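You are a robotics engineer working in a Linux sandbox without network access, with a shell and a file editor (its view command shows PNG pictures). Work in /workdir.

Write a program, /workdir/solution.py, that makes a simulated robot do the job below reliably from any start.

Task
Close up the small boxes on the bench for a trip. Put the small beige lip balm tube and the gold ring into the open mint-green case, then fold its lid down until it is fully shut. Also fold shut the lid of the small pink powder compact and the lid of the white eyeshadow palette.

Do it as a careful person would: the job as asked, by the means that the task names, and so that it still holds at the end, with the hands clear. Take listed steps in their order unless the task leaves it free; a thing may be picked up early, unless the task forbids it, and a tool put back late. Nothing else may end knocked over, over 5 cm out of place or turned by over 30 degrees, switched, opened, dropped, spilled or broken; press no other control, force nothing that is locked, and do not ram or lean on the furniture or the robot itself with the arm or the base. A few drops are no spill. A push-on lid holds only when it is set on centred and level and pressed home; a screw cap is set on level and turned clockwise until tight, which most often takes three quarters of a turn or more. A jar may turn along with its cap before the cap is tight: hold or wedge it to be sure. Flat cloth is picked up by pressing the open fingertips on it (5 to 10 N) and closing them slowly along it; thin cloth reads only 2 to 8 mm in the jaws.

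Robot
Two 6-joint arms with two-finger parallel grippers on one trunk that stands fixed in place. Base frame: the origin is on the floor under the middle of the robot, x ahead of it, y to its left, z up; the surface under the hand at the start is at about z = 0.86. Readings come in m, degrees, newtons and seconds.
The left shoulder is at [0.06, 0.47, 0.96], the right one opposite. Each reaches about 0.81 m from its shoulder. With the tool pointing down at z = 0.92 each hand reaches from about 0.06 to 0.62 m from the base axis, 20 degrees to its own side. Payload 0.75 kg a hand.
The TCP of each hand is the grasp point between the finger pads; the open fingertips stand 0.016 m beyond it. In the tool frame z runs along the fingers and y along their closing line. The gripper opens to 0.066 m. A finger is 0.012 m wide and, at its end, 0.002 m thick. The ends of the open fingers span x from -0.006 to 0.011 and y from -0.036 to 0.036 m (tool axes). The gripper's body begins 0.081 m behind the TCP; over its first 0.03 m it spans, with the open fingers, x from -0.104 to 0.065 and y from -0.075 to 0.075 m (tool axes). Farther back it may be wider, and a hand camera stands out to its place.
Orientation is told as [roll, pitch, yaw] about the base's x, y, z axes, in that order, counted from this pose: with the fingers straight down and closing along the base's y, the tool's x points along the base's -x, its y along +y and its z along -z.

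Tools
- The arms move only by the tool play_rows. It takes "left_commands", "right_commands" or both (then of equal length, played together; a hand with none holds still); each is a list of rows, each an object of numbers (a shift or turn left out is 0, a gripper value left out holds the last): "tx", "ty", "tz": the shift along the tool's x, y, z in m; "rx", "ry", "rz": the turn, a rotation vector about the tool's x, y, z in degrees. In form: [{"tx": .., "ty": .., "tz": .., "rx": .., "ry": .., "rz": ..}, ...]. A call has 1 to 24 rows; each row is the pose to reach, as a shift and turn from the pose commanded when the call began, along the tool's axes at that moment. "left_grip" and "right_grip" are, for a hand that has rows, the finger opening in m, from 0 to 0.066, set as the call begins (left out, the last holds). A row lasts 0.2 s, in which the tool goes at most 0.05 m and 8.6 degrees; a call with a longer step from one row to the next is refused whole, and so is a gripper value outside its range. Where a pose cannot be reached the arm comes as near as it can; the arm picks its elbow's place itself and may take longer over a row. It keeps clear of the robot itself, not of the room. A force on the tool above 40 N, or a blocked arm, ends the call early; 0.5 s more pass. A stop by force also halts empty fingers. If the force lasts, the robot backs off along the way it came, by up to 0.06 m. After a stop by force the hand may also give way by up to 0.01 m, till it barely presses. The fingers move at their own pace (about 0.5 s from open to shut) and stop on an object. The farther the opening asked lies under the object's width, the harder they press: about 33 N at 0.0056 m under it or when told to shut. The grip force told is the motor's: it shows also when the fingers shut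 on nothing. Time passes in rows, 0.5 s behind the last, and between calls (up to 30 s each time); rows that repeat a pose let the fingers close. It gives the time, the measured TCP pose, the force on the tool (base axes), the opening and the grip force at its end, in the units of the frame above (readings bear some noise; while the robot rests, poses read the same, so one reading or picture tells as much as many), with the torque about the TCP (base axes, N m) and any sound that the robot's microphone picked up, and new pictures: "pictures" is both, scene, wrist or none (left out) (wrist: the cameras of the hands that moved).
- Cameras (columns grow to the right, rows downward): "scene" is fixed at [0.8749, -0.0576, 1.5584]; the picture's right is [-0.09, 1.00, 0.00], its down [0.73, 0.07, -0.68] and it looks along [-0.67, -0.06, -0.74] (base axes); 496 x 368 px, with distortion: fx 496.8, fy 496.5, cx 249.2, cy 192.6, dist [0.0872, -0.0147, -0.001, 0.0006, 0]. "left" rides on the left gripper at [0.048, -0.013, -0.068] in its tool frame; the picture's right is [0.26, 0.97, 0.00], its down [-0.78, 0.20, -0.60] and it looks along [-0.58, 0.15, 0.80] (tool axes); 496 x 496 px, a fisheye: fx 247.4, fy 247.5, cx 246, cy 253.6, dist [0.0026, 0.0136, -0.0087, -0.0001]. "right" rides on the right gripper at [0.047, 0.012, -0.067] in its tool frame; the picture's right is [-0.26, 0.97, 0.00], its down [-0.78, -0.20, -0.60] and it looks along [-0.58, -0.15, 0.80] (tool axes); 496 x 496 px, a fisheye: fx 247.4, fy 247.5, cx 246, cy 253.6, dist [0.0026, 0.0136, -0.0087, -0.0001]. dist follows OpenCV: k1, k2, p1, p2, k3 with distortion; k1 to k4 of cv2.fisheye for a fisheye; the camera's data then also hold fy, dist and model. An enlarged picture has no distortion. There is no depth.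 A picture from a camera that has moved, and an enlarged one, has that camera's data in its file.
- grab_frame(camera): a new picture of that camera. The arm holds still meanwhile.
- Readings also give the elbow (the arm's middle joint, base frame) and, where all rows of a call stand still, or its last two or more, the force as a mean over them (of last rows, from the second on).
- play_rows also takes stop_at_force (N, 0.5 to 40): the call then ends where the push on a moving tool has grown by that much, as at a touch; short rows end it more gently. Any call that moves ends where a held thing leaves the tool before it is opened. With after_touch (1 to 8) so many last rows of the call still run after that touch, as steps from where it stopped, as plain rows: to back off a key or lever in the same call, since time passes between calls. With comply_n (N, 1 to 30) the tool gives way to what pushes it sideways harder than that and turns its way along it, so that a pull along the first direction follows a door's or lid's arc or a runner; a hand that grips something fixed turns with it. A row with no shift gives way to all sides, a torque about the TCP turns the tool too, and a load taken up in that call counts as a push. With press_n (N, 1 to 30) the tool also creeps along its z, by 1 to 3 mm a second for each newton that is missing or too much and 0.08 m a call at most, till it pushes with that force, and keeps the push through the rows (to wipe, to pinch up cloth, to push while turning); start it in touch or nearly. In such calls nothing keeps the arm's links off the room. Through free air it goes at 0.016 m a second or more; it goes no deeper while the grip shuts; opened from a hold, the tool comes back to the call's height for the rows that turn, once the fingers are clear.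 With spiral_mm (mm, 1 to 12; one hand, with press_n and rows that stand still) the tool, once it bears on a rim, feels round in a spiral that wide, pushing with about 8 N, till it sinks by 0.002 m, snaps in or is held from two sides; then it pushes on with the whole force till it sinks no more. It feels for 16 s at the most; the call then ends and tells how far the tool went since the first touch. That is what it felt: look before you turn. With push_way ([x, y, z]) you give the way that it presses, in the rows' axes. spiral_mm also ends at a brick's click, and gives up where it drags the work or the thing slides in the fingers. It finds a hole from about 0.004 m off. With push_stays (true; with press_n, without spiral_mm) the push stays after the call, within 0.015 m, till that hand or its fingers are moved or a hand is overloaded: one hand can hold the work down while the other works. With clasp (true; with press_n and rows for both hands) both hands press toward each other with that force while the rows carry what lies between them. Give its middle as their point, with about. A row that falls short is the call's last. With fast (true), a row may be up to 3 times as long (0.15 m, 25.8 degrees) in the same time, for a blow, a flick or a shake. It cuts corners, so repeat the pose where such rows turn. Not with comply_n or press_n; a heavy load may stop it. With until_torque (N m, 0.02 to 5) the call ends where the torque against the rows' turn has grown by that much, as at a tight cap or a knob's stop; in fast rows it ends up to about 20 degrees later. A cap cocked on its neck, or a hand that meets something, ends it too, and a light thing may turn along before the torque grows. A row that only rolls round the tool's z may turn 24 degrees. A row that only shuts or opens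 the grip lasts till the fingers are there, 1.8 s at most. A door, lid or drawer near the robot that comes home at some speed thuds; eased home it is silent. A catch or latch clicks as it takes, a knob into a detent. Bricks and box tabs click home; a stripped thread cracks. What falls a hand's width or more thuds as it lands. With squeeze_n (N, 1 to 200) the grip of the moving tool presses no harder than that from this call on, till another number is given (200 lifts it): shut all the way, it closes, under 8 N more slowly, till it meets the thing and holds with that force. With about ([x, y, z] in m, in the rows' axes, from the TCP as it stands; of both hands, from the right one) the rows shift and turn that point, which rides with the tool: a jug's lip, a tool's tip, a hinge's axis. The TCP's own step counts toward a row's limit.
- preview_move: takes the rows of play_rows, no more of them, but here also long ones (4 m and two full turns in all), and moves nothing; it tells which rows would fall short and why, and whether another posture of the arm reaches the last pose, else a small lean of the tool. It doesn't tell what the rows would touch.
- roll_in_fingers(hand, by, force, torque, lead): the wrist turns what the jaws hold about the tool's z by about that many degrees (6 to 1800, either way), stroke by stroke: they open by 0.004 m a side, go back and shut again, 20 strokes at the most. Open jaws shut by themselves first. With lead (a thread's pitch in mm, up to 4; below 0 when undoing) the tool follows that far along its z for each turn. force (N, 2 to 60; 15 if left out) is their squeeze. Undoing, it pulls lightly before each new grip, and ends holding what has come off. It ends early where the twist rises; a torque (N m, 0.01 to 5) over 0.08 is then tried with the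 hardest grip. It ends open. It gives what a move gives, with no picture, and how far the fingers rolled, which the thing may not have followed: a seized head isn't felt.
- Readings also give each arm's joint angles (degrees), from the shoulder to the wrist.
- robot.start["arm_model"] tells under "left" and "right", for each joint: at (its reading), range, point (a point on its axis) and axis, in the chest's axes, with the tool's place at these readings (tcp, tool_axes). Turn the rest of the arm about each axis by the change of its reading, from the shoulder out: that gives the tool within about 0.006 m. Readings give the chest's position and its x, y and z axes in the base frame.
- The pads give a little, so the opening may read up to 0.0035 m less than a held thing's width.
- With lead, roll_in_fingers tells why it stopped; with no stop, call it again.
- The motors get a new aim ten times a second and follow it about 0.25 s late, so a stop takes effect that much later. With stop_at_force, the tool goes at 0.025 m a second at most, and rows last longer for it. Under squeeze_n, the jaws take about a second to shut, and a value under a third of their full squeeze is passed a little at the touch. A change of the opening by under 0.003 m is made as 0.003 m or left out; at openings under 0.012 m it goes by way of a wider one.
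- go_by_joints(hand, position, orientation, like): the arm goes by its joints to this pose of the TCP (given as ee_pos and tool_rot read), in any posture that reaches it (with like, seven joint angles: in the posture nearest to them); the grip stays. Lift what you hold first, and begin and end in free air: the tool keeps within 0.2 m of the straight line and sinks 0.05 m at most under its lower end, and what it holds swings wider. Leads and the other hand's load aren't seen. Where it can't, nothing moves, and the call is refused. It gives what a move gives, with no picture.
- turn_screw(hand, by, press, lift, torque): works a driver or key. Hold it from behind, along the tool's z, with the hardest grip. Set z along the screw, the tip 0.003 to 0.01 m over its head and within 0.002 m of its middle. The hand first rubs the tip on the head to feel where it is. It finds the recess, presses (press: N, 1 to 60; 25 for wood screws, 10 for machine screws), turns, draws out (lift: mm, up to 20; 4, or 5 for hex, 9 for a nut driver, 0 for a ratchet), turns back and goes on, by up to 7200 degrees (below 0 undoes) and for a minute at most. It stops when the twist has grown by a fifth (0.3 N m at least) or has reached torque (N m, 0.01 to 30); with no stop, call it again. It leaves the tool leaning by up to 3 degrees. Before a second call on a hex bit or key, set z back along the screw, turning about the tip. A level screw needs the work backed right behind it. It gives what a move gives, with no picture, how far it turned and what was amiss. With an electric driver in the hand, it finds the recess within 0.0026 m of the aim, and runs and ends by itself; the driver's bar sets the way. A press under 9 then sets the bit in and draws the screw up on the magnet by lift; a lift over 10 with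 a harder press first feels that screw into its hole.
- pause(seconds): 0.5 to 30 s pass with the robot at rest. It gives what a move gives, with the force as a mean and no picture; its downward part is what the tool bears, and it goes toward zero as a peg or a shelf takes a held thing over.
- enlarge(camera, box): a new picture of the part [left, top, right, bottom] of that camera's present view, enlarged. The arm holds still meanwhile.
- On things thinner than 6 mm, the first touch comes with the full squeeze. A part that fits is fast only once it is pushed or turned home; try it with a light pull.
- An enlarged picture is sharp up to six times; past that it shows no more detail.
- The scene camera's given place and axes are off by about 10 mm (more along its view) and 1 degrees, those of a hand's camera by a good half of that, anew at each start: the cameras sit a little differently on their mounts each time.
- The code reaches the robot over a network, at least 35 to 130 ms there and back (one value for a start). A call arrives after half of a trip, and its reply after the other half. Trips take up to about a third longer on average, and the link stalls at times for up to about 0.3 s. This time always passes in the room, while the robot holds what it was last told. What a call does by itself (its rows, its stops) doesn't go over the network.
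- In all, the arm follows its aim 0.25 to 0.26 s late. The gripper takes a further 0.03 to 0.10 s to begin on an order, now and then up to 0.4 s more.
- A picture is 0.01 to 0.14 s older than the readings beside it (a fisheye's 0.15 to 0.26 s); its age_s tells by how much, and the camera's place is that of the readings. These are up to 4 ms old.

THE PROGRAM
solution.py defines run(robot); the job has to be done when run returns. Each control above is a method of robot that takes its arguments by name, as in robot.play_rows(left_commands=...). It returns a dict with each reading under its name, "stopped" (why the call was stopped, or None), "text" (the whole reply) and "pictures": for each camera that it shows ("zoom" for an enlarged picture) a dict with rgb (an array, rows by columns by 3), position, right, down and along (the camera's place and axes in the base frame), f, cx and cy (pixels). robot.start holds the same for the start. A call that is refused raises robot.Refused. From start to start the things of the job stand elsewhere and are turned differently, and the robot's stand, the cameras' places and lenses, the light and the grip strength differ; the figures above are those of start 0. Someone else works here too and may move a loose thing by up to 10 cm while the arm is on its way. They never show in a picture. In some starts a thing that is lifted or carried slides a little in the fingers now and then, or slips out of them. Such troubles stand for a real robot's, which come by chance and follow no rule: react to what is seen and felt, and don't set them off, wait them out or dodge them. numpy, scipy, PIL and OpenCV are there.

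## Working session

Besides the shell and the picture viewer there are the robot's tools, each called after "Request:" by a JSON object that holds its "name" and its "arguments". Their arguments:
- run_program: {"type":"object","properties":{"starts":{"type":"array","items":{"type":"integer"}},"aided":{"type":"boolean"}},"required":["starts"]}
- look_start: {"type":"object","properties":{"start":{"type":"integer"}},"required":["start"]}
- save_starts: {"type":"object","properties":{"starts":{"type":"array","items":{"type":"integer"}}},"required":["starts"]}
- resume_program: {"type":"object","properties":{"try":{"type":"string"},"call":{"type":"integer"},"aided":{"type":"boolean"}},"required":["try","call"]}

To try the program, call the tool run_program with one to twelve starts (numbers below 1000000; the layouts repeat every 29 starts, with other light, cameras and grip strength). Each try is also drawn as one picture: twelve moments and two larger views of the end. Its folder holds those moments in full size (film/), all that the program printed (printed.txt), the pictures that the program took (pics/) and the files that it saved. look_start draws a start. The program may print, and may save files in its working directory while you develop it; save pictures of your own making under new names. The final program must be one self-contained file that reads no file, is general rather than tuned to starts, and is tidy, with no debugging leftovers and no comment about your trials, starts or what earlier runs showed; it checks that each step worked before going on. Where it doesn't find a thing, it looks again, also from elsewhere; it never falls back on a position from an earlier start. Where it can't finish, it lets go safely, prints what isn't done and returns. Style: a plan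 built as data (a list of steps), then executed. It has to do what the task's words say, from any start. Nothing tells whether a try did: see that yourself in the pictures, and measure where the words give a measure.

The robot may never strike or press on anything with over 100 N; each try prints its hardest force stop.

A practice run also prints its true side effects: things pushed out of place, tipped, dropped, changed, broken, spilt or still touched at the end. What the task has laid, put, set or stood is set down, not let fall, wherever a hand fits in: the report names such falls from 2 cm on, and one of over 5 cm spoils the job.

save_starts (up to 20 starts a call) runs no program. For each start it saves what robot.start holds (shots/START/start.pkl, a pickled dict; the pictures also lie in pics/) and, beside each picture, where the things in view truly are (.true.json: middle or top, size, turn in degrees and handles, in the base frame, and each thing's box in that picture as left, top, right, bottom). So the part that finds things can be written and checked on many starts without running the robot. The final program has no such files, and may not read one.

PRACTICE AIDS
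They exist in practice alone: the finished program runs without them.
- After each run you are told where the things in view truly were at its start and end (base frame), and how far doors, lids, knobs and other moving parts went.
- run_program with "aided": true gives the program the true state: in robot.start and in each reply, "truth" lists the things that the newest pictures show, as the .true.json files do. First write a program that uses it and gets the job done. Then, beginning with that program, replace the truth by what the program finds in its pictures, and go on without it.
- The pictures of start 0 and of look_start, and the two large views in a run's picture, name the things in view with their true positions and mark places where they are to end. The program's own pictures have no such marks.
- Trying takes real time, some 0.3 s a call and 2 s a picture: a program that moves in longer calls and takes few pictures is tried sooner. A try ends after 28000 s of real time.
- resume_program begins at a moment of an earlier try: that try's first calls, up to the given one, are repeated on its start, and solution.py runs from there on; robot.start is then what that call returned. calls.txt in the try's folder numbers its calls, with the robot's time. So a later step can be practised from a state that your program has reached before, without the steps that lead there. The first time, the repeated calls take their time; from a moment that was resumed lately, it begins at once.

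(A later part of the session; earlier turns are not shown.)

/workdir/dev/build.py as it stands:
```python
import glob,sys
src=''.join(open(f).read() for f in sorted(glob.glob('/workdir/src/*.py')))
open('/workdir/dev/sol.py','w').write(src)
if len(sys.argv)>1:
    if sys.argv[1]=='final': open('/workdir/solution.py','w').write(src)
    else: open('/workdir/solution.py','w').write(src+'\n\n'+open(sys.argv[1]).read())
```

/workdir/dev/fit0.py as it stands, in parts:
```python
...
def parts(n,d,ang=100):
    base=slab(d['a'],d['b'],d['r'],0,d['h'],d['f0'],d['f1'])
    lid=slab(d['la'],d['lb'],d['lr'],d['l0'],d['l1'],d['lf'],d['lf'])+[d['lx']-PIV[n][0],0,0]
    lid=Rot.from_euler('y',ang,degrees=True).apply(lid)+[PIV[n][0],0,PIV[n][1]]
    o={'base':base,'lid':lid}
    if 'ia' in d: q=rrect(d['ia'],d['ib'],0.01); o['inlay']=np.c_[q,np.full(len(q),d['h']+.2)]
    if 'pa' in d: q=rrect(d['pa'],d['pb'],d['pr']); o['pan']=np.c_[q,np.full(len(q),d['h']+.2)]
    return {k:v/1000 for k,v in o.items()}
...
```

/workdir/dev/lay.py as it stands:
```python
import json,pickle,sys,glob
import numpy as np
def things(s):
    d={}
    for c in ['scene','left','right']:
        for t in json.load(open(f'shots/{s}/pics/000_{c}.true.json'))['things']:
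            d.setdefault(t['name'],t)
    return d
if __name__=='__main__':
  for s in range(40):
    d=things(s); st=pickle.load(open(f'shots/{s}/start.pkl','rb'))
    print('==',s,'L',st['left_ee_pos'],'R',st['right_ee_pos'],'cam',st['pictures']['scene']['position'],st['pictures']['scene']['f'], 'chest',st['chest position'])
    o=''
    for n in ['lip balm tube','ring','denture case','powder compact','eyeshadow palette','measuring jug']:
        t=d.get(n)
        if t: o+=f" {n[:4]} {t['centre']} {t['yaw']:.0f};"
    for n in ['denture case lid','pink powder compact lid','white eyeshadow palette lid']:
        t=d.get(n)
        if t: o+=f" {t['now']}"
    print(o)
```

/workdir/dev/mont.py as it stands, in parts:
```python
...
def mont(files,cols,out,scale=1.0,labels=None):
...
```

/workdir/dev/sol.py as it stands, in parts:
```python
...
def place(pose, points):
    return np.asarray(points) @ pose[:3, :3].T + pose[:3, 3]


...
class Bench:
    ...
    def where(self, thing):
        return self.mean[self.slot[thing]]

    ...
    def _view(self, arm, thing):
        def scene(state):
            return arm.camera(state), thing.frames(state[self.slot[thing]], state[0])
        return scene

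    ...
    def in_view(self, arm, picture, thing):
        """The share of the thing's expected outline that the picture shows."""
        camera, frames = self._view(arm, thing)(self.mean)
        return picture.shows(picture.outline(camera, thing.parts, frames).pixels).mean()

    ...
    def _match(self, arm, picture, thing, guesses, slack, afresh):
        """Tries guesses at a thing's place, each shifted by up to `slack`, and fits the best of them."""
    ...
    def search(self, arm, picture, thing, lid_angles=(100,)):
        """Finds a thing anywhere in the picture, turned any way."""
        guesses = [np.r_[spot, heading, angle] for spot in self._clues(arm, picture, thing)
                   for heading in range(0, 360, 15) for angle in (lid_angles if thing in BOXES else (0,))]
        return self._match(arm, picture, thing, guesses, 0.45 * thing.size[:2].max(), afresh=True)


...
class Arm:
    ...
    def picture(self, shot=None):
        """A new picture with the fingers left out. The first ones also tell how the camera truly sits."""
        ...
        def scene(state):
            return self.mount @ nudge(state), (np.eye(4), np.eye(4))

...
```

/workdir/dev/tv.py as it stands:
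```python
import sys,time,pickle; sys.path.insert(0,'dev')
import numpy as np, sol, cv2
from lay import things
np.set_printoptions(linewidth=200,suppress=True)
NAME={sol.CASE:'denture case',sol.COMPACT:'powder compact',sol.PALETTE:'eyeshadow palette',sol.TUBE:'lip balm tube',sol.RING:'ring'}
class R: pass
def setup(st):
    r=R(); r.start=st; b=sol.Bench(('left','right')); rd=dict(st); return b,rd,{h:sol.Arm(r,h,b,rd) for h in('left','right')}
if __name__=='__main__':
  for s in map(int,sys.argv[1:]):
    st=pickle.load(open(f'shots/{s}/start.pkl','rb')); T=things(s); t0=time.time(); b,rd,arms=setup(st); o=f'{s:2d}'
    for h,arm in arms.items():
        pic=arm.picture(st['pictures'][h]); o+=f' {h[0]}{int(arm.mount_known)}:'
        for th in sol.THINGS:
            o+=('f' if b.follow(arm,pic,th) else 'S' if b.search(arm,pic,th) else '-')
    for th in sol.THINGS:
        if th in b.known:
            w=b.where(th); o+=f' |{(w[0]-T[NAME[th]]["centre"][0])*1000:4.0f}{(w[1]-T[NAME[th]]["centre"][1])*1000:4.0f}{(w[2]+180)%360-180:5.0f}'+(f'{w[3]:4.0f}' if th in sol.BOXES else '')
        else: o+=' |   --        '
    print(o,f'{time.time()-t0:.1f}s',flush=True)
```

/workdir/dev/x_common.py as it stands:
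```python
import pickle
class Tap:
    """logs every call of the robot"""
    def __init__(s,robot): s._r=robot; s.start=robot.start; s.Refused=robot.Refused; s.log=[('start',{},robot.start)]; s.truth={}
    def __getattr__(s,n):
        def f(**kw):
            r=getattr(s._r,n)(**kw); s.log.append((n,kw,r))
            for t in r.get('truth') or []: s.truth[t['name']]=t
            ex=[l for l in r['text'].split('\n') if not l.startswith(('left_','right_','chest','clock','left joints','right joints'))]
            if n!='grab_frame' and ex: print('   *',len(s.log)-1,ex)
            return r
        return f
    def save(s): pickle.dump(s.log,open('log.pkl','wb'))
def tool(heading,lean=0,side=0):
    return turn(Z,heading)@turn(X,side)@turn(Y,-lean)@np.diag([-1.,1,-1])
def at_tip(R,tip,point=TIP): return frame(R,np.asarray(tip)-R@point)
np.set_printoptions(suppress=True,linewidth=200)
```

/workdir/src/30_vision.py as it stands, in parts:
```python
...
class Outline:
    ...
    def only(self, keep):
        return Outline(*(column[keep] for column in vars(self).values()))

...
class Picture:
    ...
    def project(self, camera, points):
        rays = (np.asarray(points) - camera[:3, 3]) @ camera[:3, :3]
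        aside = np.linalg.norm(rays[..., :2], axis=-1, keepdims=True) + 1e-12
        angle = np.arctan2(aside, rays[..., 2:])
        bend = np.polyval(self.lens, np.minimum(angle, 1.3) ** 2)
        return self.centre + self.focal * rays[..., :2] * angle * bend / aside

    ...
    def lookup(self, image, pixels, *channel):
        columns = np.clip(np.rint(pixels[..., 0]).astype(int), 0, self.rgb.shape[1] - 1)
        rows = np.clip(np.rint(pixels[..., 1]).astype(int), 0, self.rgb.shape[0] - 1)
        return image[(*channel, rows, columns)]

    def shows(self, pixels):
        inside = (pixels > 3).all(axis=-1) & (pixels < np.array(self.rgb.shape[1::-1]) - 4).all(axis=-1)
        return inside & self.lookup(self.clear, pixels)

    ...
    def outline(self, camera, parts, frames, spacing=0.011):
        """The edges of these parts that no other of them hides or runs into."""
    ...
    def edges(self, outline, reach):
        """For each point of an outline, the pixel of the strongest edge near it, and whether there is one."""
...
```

Request:
{"name": "run_program", "arguments": {"starts": [2], "aided": true}}

```text
start 2: the program ran to its end; ended at 106 s after 93 calls; force stops 0; side effects: none; picture: runs/005_start2/film.png
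truly, at the start (base frame, m): lip balm tube middle [0.25, -0.082, 0.87], turned -90.0 degrees; denture case middle [0.35, 0.0, 0.88], turned -90.0 degrees; ring middle [0.258, 0.08, 0.863], turned -90.0 degrees; denture case lid middle [0.398, 0.0, 0.938], turned to 100.0 degrees (shut 0.0, open 105.0); pink powder compact lid middle [0.389, -0.2, 0.901], turned to 100.0 degrees (shut 0.0, open 115.0); white eyeshadow palette lid middle [0.394, 0.2, 0.905], turned to 100.0 degrees (shut 0.0, open 115.0); eyeshadow palette middle [0.35, 0.2, 0.865], turned -90.0 degrees; powder compact middle [0.35, -0.2, 0.865], turned -90.0 degrees; straightening brush switch middle [0.494, 0.23, 0.89], slid to 0.0 (shut 0.0, open 0.012); straightening brush middle [0.499, 0.175, 0.877], turned -84.0 degrees; gel brush middle [0.475, -0.245, 0.865], turned -86.0 degrees; measuring jug middle [0.518, -0.07, 0.925], turned -120.0 degrees; honey wax tin middle [0.571, -0.244, 0.89], turned -110.0 degrees; heated roller middle [0.6, 0.27, 0.891], turned -90.0 degrees; heated roller middle [0.62, 0.22, 0.891], turned -90.0 degrees; pendant middle [0.605, 0.11, 0.864], turned 82.0 degrees
truly, at the end (base frame, m): lip balm tube middle [0.25, -0.082, 0.87], turned -90.0 degrees; denture case middle [0.394, 0.0, 0.88], turned -90.0 degrees; ring middle [0.258, 0.08, 0.863], turned -90.0 degrees; denture case lid middle [0.393, 0.0, 0.906], turned to 2.9 degrees (shut 0.0, open 105.0); pink powder compact lid middle [0.396, -0.199, 0.901], turned to 104.2 degrees (shut 0.0, open 115.0); white eyeshadow palette lid middle [0.348, 0.2, 0.875], turned to 3.2 degrees (shut 0.0, open 115.0); eyeshadow palette middle [0.349, 0.2, 0.865], turned -90.0 degrees; straightening brush switch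 middle [0.494, 0.23, 0.89], slid to 0.0 (shut 0.0, open 0.012); straightening brush middle [0.499, 0.175, 0.877], turned -84.0 degrees; nail tip stand middle [0.5, -0.42, 0.873], turned -90.0 degrees; powder compact middle [0.355, -0.202, 0.865], turned -86.0 degrees; buffing bit middle [0.503, -0.505, 0.871], turned to 0.0 degrees (shut 0.0, open 360.0); gel brush middle [0.475, -0.245, 0.865], turned -86.0 degrees; heated roller middle [0.6, 0.27, 0.891], turned -90.0 degrees; nail buffer middle [0.489, -0.585, 0.872], turned 80.0 degrees; heated roller middle [0.62, 0.22, 0.891], turned -90.0 degrees
truly, parts that move: denture case lid turns from 0 (shut) to 105 (open) degrees: 100 at the start, 2.8 to 105 on the way, 2.9 at the end; pink powder compact lid turns from 0 (shut) to 115 (open) degrees: 100 at the start, 100 to 104.2 on the way, 104.2 at the end; white eyeshadow palette lid turns from 0 (shut) to 115 (open) degrees: 100 at the start, 2 to 100 on the way, 3.2 at the end; straightening brush switch slides from 0 (shut) to 12 (open) mm: 0 at the start, 0 to 0 on the way, 0 at the end; curling wand switch slides from 0 (shut) to 12 (open) mm: -0 at the start, -0 to -0 on the way, -0 at the end; buffing bit turns from 0 (shut) to 360 (open) degrees: 0 at the start, 0 to 0 on the way, 0 at the end
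0.88] -87.0 0
5 tip [-19.8  -1.6  53.9] F [13.0, 24.7, 1.4] lid 2.8 [0.385, 0.001, 0.88] -87.0 0
press3 tip [-17.8   0.5  45. ] F [6.7, 15.0, 3.8] lid 2.8 [0.385, 0.001, 0.88] -87.0 0
press8 tip [-12.7   1.5  30.5] F [1.1, 5.6, 5.3] lid 2.8 [0.385, 0.001, 0.88] -87.0 0
press16 tip [-6.7  2.3  6.3] F [-1.1, 5.1, 23.8] lid 2.8 [0.392, 0.0, 0.88] -89.0 0
up tip [-4.9 -0.6 20.5] F [-7.0, -14.0, -4.8] lid 2.9 [0.394, 0.0, 0.88] -90.0 0
f---S [0.3983 0.0012 0.3307 3.8359]
f---- [  0.3576  -0.2015  90.9223 101.0419] 0.8618331706262289
----- [  0.3576  -0.2015  90.9223 101.0419] 0.8618331706262289
behind tip [69.5 -1.2 55.2] F [3.5, 2.1, 6.4] lid 100.0 [0.35, -0.2, 0.865] -90.0 0
85 tip [41.9  2.9 47.9] F [12.6, 12.7, -1.0] lid 100.0 [0.35, -0.2, 0.865] -90.0 0
65 tip [19.  -1.1 58.7] F [12.5, 12.3, -0.5] lid 100.0 [0.35, -0.2, 0.865] -90.0 0
40 tip [ 0.2  0.4 47.7] F [12.8, 10.8, -0.7] lid 100.0 [0.35, -0.2, 0.865] -90.0 0
15 tip [-9.1  0.8 33. ] F [9.7, 9.0, 1.4] lid 100.0 [0.35, -0.2, 0.865] -90.0 0
5 tip [-13.5  -2.4  29.6] F [2.4, 2.6, 6.9] lid 100.0 [0.35, -0.2, 0.865] -90.0 0
press3 tip [-13.4  -3.1  21.5] F [1.9, 1.4, 6.2] lid 100.0 [0.35, -0.2, 0.865] -90.0 0
press8 tip [-10.8  -5.   13.2] F [0.9, -0.5, 12.0] lid 100.0 [0.351, -0.198, 0.865] -90.0 0
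press16 tip [-9.  -6.7 13.3] F [-0.7, -3.4, 18.4] lid 100.0 [0.353, -0.196, 0.865] -90.0 0
up tip [-13.3   0.7  26. ] F [-0.5, -1.6, -8.8] lid 100.0 [0.348, -0.2, 0.865] -90.0 0
----- [  0.3576  -0.2015  90.9223 101.0419]
f-f-f [  0.3528   0.2018   0.4866 100.1261] 0.8617536212390889
f-f-f [  0.3523   0.2019   0.4914 100.0057] 0.8623251799382611
behind tip [74.3  0.3 60.5] F [-6.6, 5.7, -2.4] lid 100.0 [0.35, 0.2, 0.865] -90.0 0
85 tip [45.1  0.8 61.9] F [13.8, -11.0, 0.6] lid 82.7 [0.35, 0.2, 0.865] -90.0 0
65 tip [19.  -1.2 65.9] F [13.0, -10.1, 1.5] lid 61.8 [0.349, 0.2, 0.865] -90.0 0
40 tip [-0.1  0.3 53. ] F [12.6, -11.0, 1.0] lid 38.2 [0.349, 0.2, 0.865] -90.0 0
15 tip [-14.6  -0.4  34.3] F [9.1, -7.6, 1.1] lid 15.1 [0.349, 0.2, 0.865] -90.0 0
5 tip [-16.7  -1.4  29.3] F [2.0, -1.6, 6.9] lid 9.4 [0.349, 0.2, 0.865] -90.0 0
press3 tip [-16.5  -2.3  22.2] F [1.9, -1.6, 6.7] lid 3.1 [0.349, 0.2, 0.865] -90.0 0
press8 tip [-15.   -3.7  21.2] F [1.5, 0.1, 11.8] lid 2.5 [0.351, 0.199, 0.865] -90.0 0
press16 tip [-13.3  -5.7  20.8] F [-1.6, 0.9, 20.0] lid 2.0 [0.353, 0.197, 0.865] -90.0 0
up tip [-19.5   0.8  33.4] F [0.2, -0.4, -9.0] lid 3.2 [0.349, 0.2, 0.865] -90.0 0
--f-- [ 0.3451  0.2077 -0.5189  2.0612]
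```

```bash
cd /workdir; head -16 runs/005_start2/printed.txt | cut -c1-250; python3 -c "
from dev.mont import mont
import glob
f=sorted(glob.glob('runs/005_start2/pics/*scene.png'))
import cv2
mont([cv2.imread(x)[150:368,150:400] for x in f[1:11]],5,'dev/a.png',1.4)"
```

```text
SSSS- [ 0.3592  0.0037  2.0287 99.4491] 0.8603496660798291
f---- [ 0.3566 -0.     -0.5288 99.7203] 0.8618703606559401
   * 6 ['right hand out of reach, approached as far as the arm can: row 5 (row 5: the arm is stretched; short by 0.019 m and 0.0 degrees)']
   * 7 ['right hand out of reach, approached as far as the arm can: row 3 (row 3: the arm is stretched; short by 0.009 m and 0.0 degrees)']
   * 8 ['right hand out of reach, approached as far as the arm can: row 1 (row 1: the arm is stretched; short by 0.008 m and 0.0 degrees)']
   * 9 ['right hand out of reach, approached as far as the arm can: row 1 (row 1: the arm is stretched; short by 0.007 m and 0.0 degrees)']
   * 10 ['right hand out of reach, approached as far as the arm can: row 2 (row 2: the arm is stretched; short by 0.017 m and 0.0 degrees)']
behind tip [ 57.2  -5.3 119.3] F [0.0, -0.1, 5.6] lid 102.8 [0.35, 0.0, 0.88] -90.0 0
   * 12 ['right hand out of reach, approached as far as the arm can: row 2 (row 2: the arm is stretched; short by 0.007 m and 0.0 degrees)']
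85 tip [ 59.6  -8.1 102.1] F [7.8, 10.1, 6.2] lid 105.0 [0.35, 0.0, 0.88] -90.0 1
65 tip [19.8 -0.5 97.7] F [0.7, 0.6, 0.1] lid 2.8 [0.385, 0.001, 0.88] -87.0 0
40 tip [-0.5  2.4 77.7] F [15.6, 28.3, 4.1] lid 2.8 [0.385, 0.001, 0.88] -87.0 0
15 tip [-16.3  -0.4  64.1] F [14.2, 25.0, 2.3] lid 2.8 [0.385, 0.001, 0.88] -87.0 0
5 tip [-19.8  -1.6  53.9] F [13.0, 24.7, 1.4] lid 2.8 [0.385, 0.001, 0.88] -87.0 0
press3 tip [-17.8   0.5  45. ] F [6.7, 15.0, 3.8] lid 2.8 [0.385, 0.001, 0.88] -87.0 0
press8 tip [-12.7   1.5  30.5] F [1.1, 5.6, 5.3] lid 2.8 [0.385, 0.001, 0.88] -87.0 0
```

View /workdir/dev/a.png

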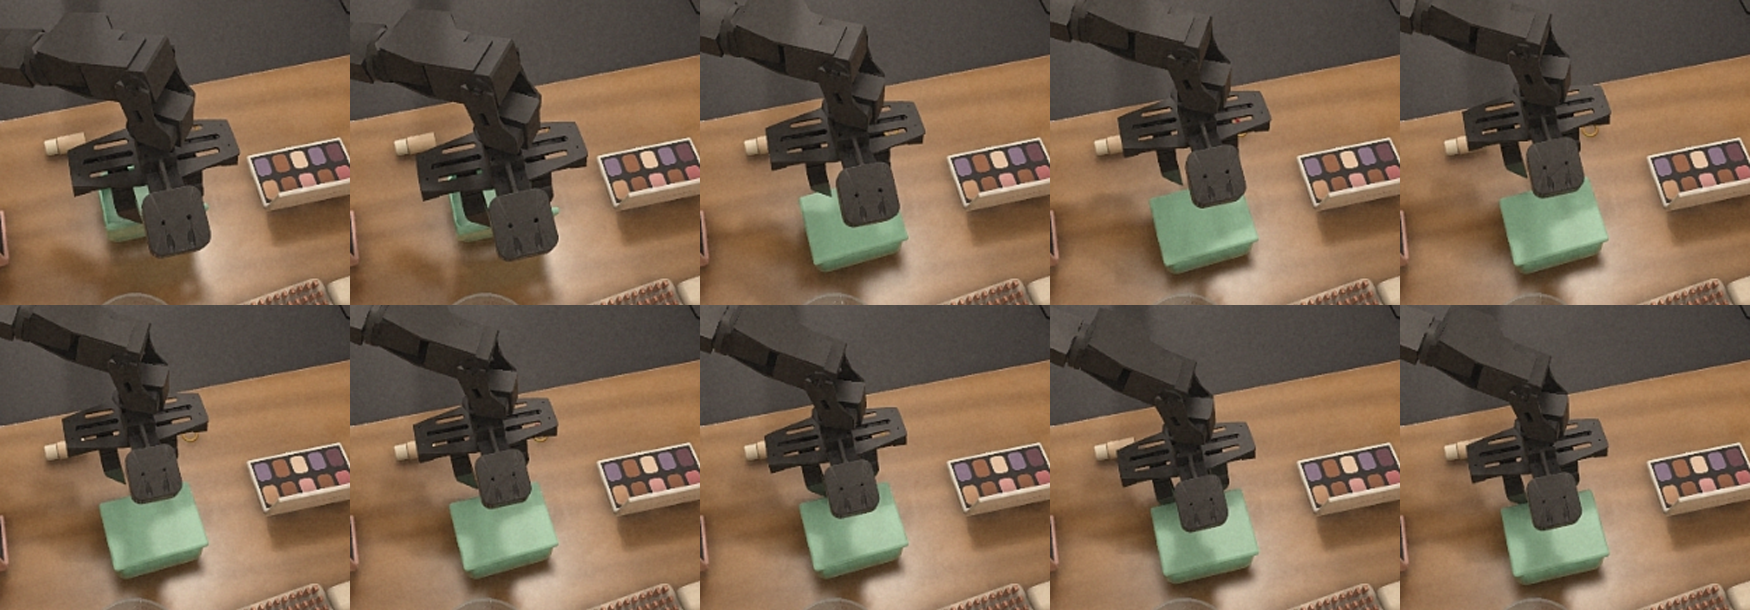

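```bash
cd /workdir
tail -14 runs/005_start2/calls.txt; cat > solution.py <<'E'
def run(robot):
    print(list(robot.start)[-6:])
    for f in (16,18,20,22,24,26,28,30):
        r=robot.play_rows(left_commands=[{}]*8,press_n=f)
        t={t['name']:t for t in robot.grab_frame(camera='scene')['truth']}
        print(f,r['left_ee_pos'],r['left_wrist_force'],t['white eyeshadow palette lid']['now'],t['eyeshadow palette']['centre'],[l for l in r['text'].split('\n') if not l.startswith(('left','right','chest','clock'))],[k for k in r if not k.startswith(('left','right'))][3:])
    r=robot.play_rows(left_commands=[{'tz':-0.02},{'tz':-0.04}])
E
```

```text
80 92.1 s grab_frame
81 93.9 s play_rows
82 94.1 s grab_frame
83 96.3 s play_rows
84 96.4 s grab_frame
85 98.6 s play_rows
86 98.8 s grab_frame
87 101.0 s play_rows
88 101.2 s grab_frame
89 102.4 s play_rows
90 102.5 s grab_frame
91 103.7 s play_rows
92 103.9 s grab_frame
93 105.5 s play_rows
```

Request:
{"name": "resume_program", "arguments": {"try": "runs/005_start2", "call": 87, "aided": true}}

```text
start 2: the program ran to its end; ended at 120 s after 17 calls; force stops 1, the hardest at 40 N; side effects: none; picture: runs/006_start2/film.png
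truly, at the start (base frame, m): lip balm tube middle [0.25, -0.082, 0.87], turned -90.0 degrees; denture case middle [0.35, 0.0, 0.88], turned -90.0 degrees; ring middle [0.258, 0.08, 0.863], turned -90.0 degrees; denture case lid middle [0.398, 0.0, 0.938], turned to 100.0 degrees (shut 0.0, open 105.0); pink powder compact lid middle [0.389, -0.2, 0.901], turned to 100.0 degrees (shut 0.0, open 115.0); white eyeshadow palette lid middle [0.394, 0.2, 0.905], turned to 100.0 degrees (shut 0.0, open 115.0); eyeshadow palette middle [0.35, 0.2, 0.865], turned -90.0 degrees; powder compact middle [0.35, -0.2, 0.865], turned -90.0 degrees; straightening brush switch middle [0.494, 0.23, 0.89], slid to 0.0 (shut 0.0, open 0.012); straightening brush middle [0.499, 0.175, 0.877], turned -84.0 degrees; gel brush middle [0.475, -0.245, 0.865], turned -86.0 degrees; measuring jug middle [0.518, -0.07, 0.925], turned -120.0 degrees; honey wax tin middle [0.571, -0.244, 0.89], turned -110.0 degrees; heated roller middle [0.6, 0.27, 0.891], turned -90.0 degrees; heated roller middle [0.62, 0.22, 0.891], turned -90.0 degrees; pendant middle [0.605, 0.11, 0.864], turned 82.0 degrees
truly, at the end (base frame, m): lip balm tube middle [0.25, -0.082, 0.87], turned -90.0 degrees; denture case middle [0.394, 0.0, 0.88], turned -90.0 degrees; ring middle [0.258, 0.08, 0.863], turned -90.0 degrees; denture case lid middle [0.393, 0.0, 0.906], turned to 2.9 degrees (shut 0.0, open 105.0); pink powder compact lid middle [0.396, -0.199, 0.901], turned to 104.2 degrees (shut 0.0, open 115.0); white eyeshadow palette lid middle [0.355, 0.194, 0.873], turned to -0.0 degrees (shut 0.0, open 115.0); eyeshadow palette middle [0.356, 0.194, 0.865], turned -90.0 degrees; straightening brush switch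 middle [0.494, 0.23, 0.89], slid to 0.0 (shut 0.0, open 0.012); straightening brush middle [0.499, 0.175, 0.877], turned -84.0 degrees; heated roller middle [0.6, 0.27, 0.891], turned -90.0 degrees; heated roller middle [0.62, 0.22, 0.891], turned -90.0 degrees; pendant middle [0.605, 0.11, 0.864], turned 82.0 degrees; nail tip stand middle [0.5, -0.42, 0.873], turned -90.0 degrees; powder compact middle [0.355, -0.202, 0.865], turned -86.0 degrees; measuring jug middle [0.518, -0.07, 0.925], turned -120.0 degrees; buffing bit middle [0.503, -0.505, 0.871], turned to 0.0 degrees (shut 0.0, open 360.0)
truly, parts that move: denture case lid turns from 0 (shut) to 105 (open) degrees: 100 at the start, 2.8 to 105 on the way, 2.9 at the end; pink powder compact lid turns from 0 (shut) to 115 (open) degrees: 100 at the start, 100 to 104.2 on the way, 104.2 at the end; white eyeshadow palette lid turns from 0 (shut) to 115 (open) degrees: 100 at the start, -0 to 100 on the way, -0 at the end; straightening brush switch slides from 0 (shut) to 12 (open) mm: 0 at the start, 0 to 0 on the way, 0 at the end; ultrasonic start button slides from 0 (shut) to 3 (open) mm: -0 at the start, -0 to -0 on the way, -0 at the end; buffing bit turns from 0 (shut) to 360 (open) degrees: 0 at the start, 0 to 0 on the way, 0 at the end
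["left joints allow a turn about the tool's z of", 'chest position', 'chest axes', 'truth', 'pictures', 'arm_model']
16 [0.3353, 0.1975, 0.8964] [-2.0, 0.9, 20.2] -0.0 [0.353, 0.197, 0.865] [] ['chest position', 'chest axes', 'truth', 'pictures']
18 [0.3354, 0.1975, 0.8945] [-2.4, 0.7, 21.4] -0.0 [0.353, 0.196, 0.865] [] ['chest position', 'chest axes', 'truth', 'pictures']
20 [0.3355, 0.1973, 0.8945] [-3.1, 0.1, 24.7] -0.0 [0.353, 0.196, 0.865] [] ['chest position', 'chest axes', 'truth', 'pictures']
22 [0.3358, 0.1971, 0.8945] [-4.7, 2.4, 28.4] -0.0 [0.354, 0.196, 0.865] [] ['chest position', 'chest axes', 'truth', 'pictures']
24 [0.3376, 0.1957, 0.8944] [-5.4, 3.5, 31.5] -0.0 [0.356, 0.194, 0.865] [] ['chest position', 'chest axes', 'truth', 'pictures']
26 [0.3384, 0.1951, 0.8944] [-5.8, 4.9, 31.8] -0.0 [0.356, 0.194, 0.865] [] ['chest position', 'chest axes', 'truth', 'pictures']
28 [0.3394, 0.1942, 0.8944] [-5.1, 3.2, 35.9] -0.0 [0.357, 0.193, 0.865] [] ['chest position', 'chest axes', 'truth', 'pictures']
30 [0.3403, 0.1938, 0.8951] [-2.5, 3.5, 1.2] -0.0 [0.359, 0.192, 0.865] ['stops so far: 1, the hardest at 40 N', 'stopped in row 6 (left hand): the force on the tool passed its limit at 40 N (the readings are from after the stop); the commanded pose is now the measured one'] ['chest position', 'chest axes', 'stops so far', 'stopped in row 6 (left hand)', 'truth', 'pictures']
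```

```bash
cd /workdir
cat > dev/t10.py <<'E'
from tv import *
S={}
for s in range(40):
    st=pickle.load(open(f'shots/{s}/start.pkl','rb')); T=things(s); b,rd,arms=setup(st)
    for h,arm in arms.items():
        pic=arm.picture(st['pictures'][h])
        for th in (sol.PALETTE,sol.COMPACT,sol.CASE,sol.TUBE,sol.RING):
            g=np.r_[T[NAME[th]]['centre'][:2],{sol.TUBE:-90,sol.RING:180}.get(th,0),100 if th in sol.BOXES else 0]
            b.known.discard(th); b.mean[b.slot[th]]=g
            if b.in_view(arm,pic,th)<.5: continue
            keep=b._convincing; b._convincing=lambda p,t,s,f,a:f.share>.7
            ok=b._match(arm,pic,th,[g],0.04,False)
            if not ok or np.linalg.norm(b.where(th)[:2]-g[:2])>.025: continue
            cam,fr=b._view(arm,th)(b.mean); o=pic.outline(cam,th.parts,fr); o=o.only(pic.shows(o.pixels)); f,u=pic.edges(o,3); u&=np.linalg.norm(f-o.pixels,axis=1)<1.1
            for k in range(len(th.parts)):
                m=u&(o.part==k); q=f[m]-1.5*o.normals[m]
                S.setdefault((th.name[:12],k,th.parts[k].cue),[]).append(np.c_[pic.lookup(pic.redness,q),pic.lookup(pic.blueness,q),pic.lookup(pic.light,q)])
            if th in (sol.TUBE,sol.RING):
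                for k in range(len(th.parts)):
                    q=pic.project(cam,sol.place(fr[0],th.parts[k].points.mean(0)+[0,0,.004*(th is sol.TUBE)]))[None]
                    S.setdefault((th.name[:12],k,'mid'),[]).append(np.c_[pic.lookup(pic.redness,q),pic.lookup(pic.blueness,q),pic.lookup(pic.light,q)])
for k,v in S.items():
    n=len(v); v=np.vstack(v); print(k,n,*[np.percentile(v[:,i],[1,5,50,95,99]).round(2) for i in range(3)])
E
python3 dev/t10.py
```

```text
('white eyesha', 0, 'pale') 51 [-0.26 -0.24 -0.2  -0.13 -0.05] [0.21 0.24 0.29 0.35 0.37] [1.01 1.28 1.6  1.91 2.07]
('white eyesha', 1, 'pale') 51 [-0.28 -0.26 -0.19 -0.1  -0.04] [0.09 0.19 0.28 0.35 0.37] [0.98 1.13 1.65 1.98 2.09]
('white eyesha', 2, 'dark') 51 [-0.22 -0.19 -0.08  0.08  0.14] [0.09 0.12 0.27 0.43 0.46] [0.24 0.28 0.51 0.94 1.1 ]
('lip balm tub', 0, 'beige') 54 [-0.25 -0.23 -0.11 -0.04 -0.  ] [0.04 0.07 0.16 0.22 0.29] [0.84 0.95 1.46 1.71 1.79]
('lip balm tub', 1, 'beige') 54 [-0.28 -0.26 -0.19 -0.13 -0.1 ] [0.15 0.17 0.23 0.32 0.35] [1.21 1.37 1.68 1.89 1.98]
('lip balm tub', 0, 'mid') 54 [-0.28 -0.27 -0.18 -0.1  -0.09] [0.13 0.15 0.2  0.33 0.39] [1.44 1.51 1.67 1.84 1.92]
('lip balm tub', 1, 'mid') 54 [-0.31 -0.29 -0.26 -0.19 -0.11] [0.14 0.21 0.29 0.39 0.41] [1.22 1.58 1.84 1.99 2.01]
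('pink powder ', 0, 'pale') 46 [-0.18 -0.1  -0.03  0.02  0.04] [0.16 0.2  0.25 0.29 0.3 ] [0.61 0.72 1.35 1.65 1.82]
('pink powder ', 1, 'pale') 46 [-0.22 -0.15  0.01  0.07  0.09] [0.05 0.12 0.22 0.28 0.29] [0.87 0.94 1.3  1.67 1.8 ]
('pink powder ', 2, 'dark') 46 [-0.15 -0.11 -0.02  0.05  0.08] [0.12 0.15 0.22 0.3  0.31] [0.23 0.26 0.37 0.63 0.87]
('pink powder ', 3, 'light') 46 [-0.26 -0.25 -0.14 -0.07 -0.05] [0.18 0.2  0.24 0.3  0.37] [1.13 1.22 1.58 1.89 1.97]
('mint-green c', 0, 'green') 26 [-0.58 -0.53 -0.4  -0.26 -0.21] [-0.01  0.02  0.14  0.2   0.22] [0.64 0.72 1.09 1.56 1.72]
('mint-green c', 1, 'green') 26 [-0.55 -0.52 -0.43 -0.33 -0.29] [0.07 0.12 0.17 0.27 0.3 ] [0.88 1.08 1.34 1.8  1.87]
('gold ring', 0, 'gold') 38 [-0.01  0.01  0.07  0.16  0.38] [-0.44 -0.39 -0.28 -0.19 -0.14] [0.34 0.41 0.66 0.86 0.95]
('gold ring', 1, 'not gold') 38 [-0.03 -0.02  0.01  0.06  0.06] [-0.08 -0.06 -0.01  0.07  0.08] [0.68 0.74 0.87 0.98 1.01]
('gold ring', 2, 'red') 38 [0.29 0.37 0.55 0.71 0.8 ] [-0.08 -0.04  0.11  0.25  0.29] [0.42 0.47 0.67 0.83 0.97]
('gold ring', 0, 'mid') 38 [-0.04 -0.02  0.01  0.05  0.05] [-0.05 -0.04  0.01  0.07  0.08] [0.72 0.76 0.91 1.   1.02]
('gold ring', 1, 'mid') 38 [-0.04 -0.02  0.01  0.05  0.05] [-0.05 -0.04  0.01  0.07  0.08] [0.72 0.76 0.91 1.   1.02]
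('gold ring', 2, 'mid') 38 [0.34 0.41 0.56 0.72 0.78] [-0.01  0.01  0.13  0.28  0.29] [0.54 0.57 0.68 0.87 1.01]
```

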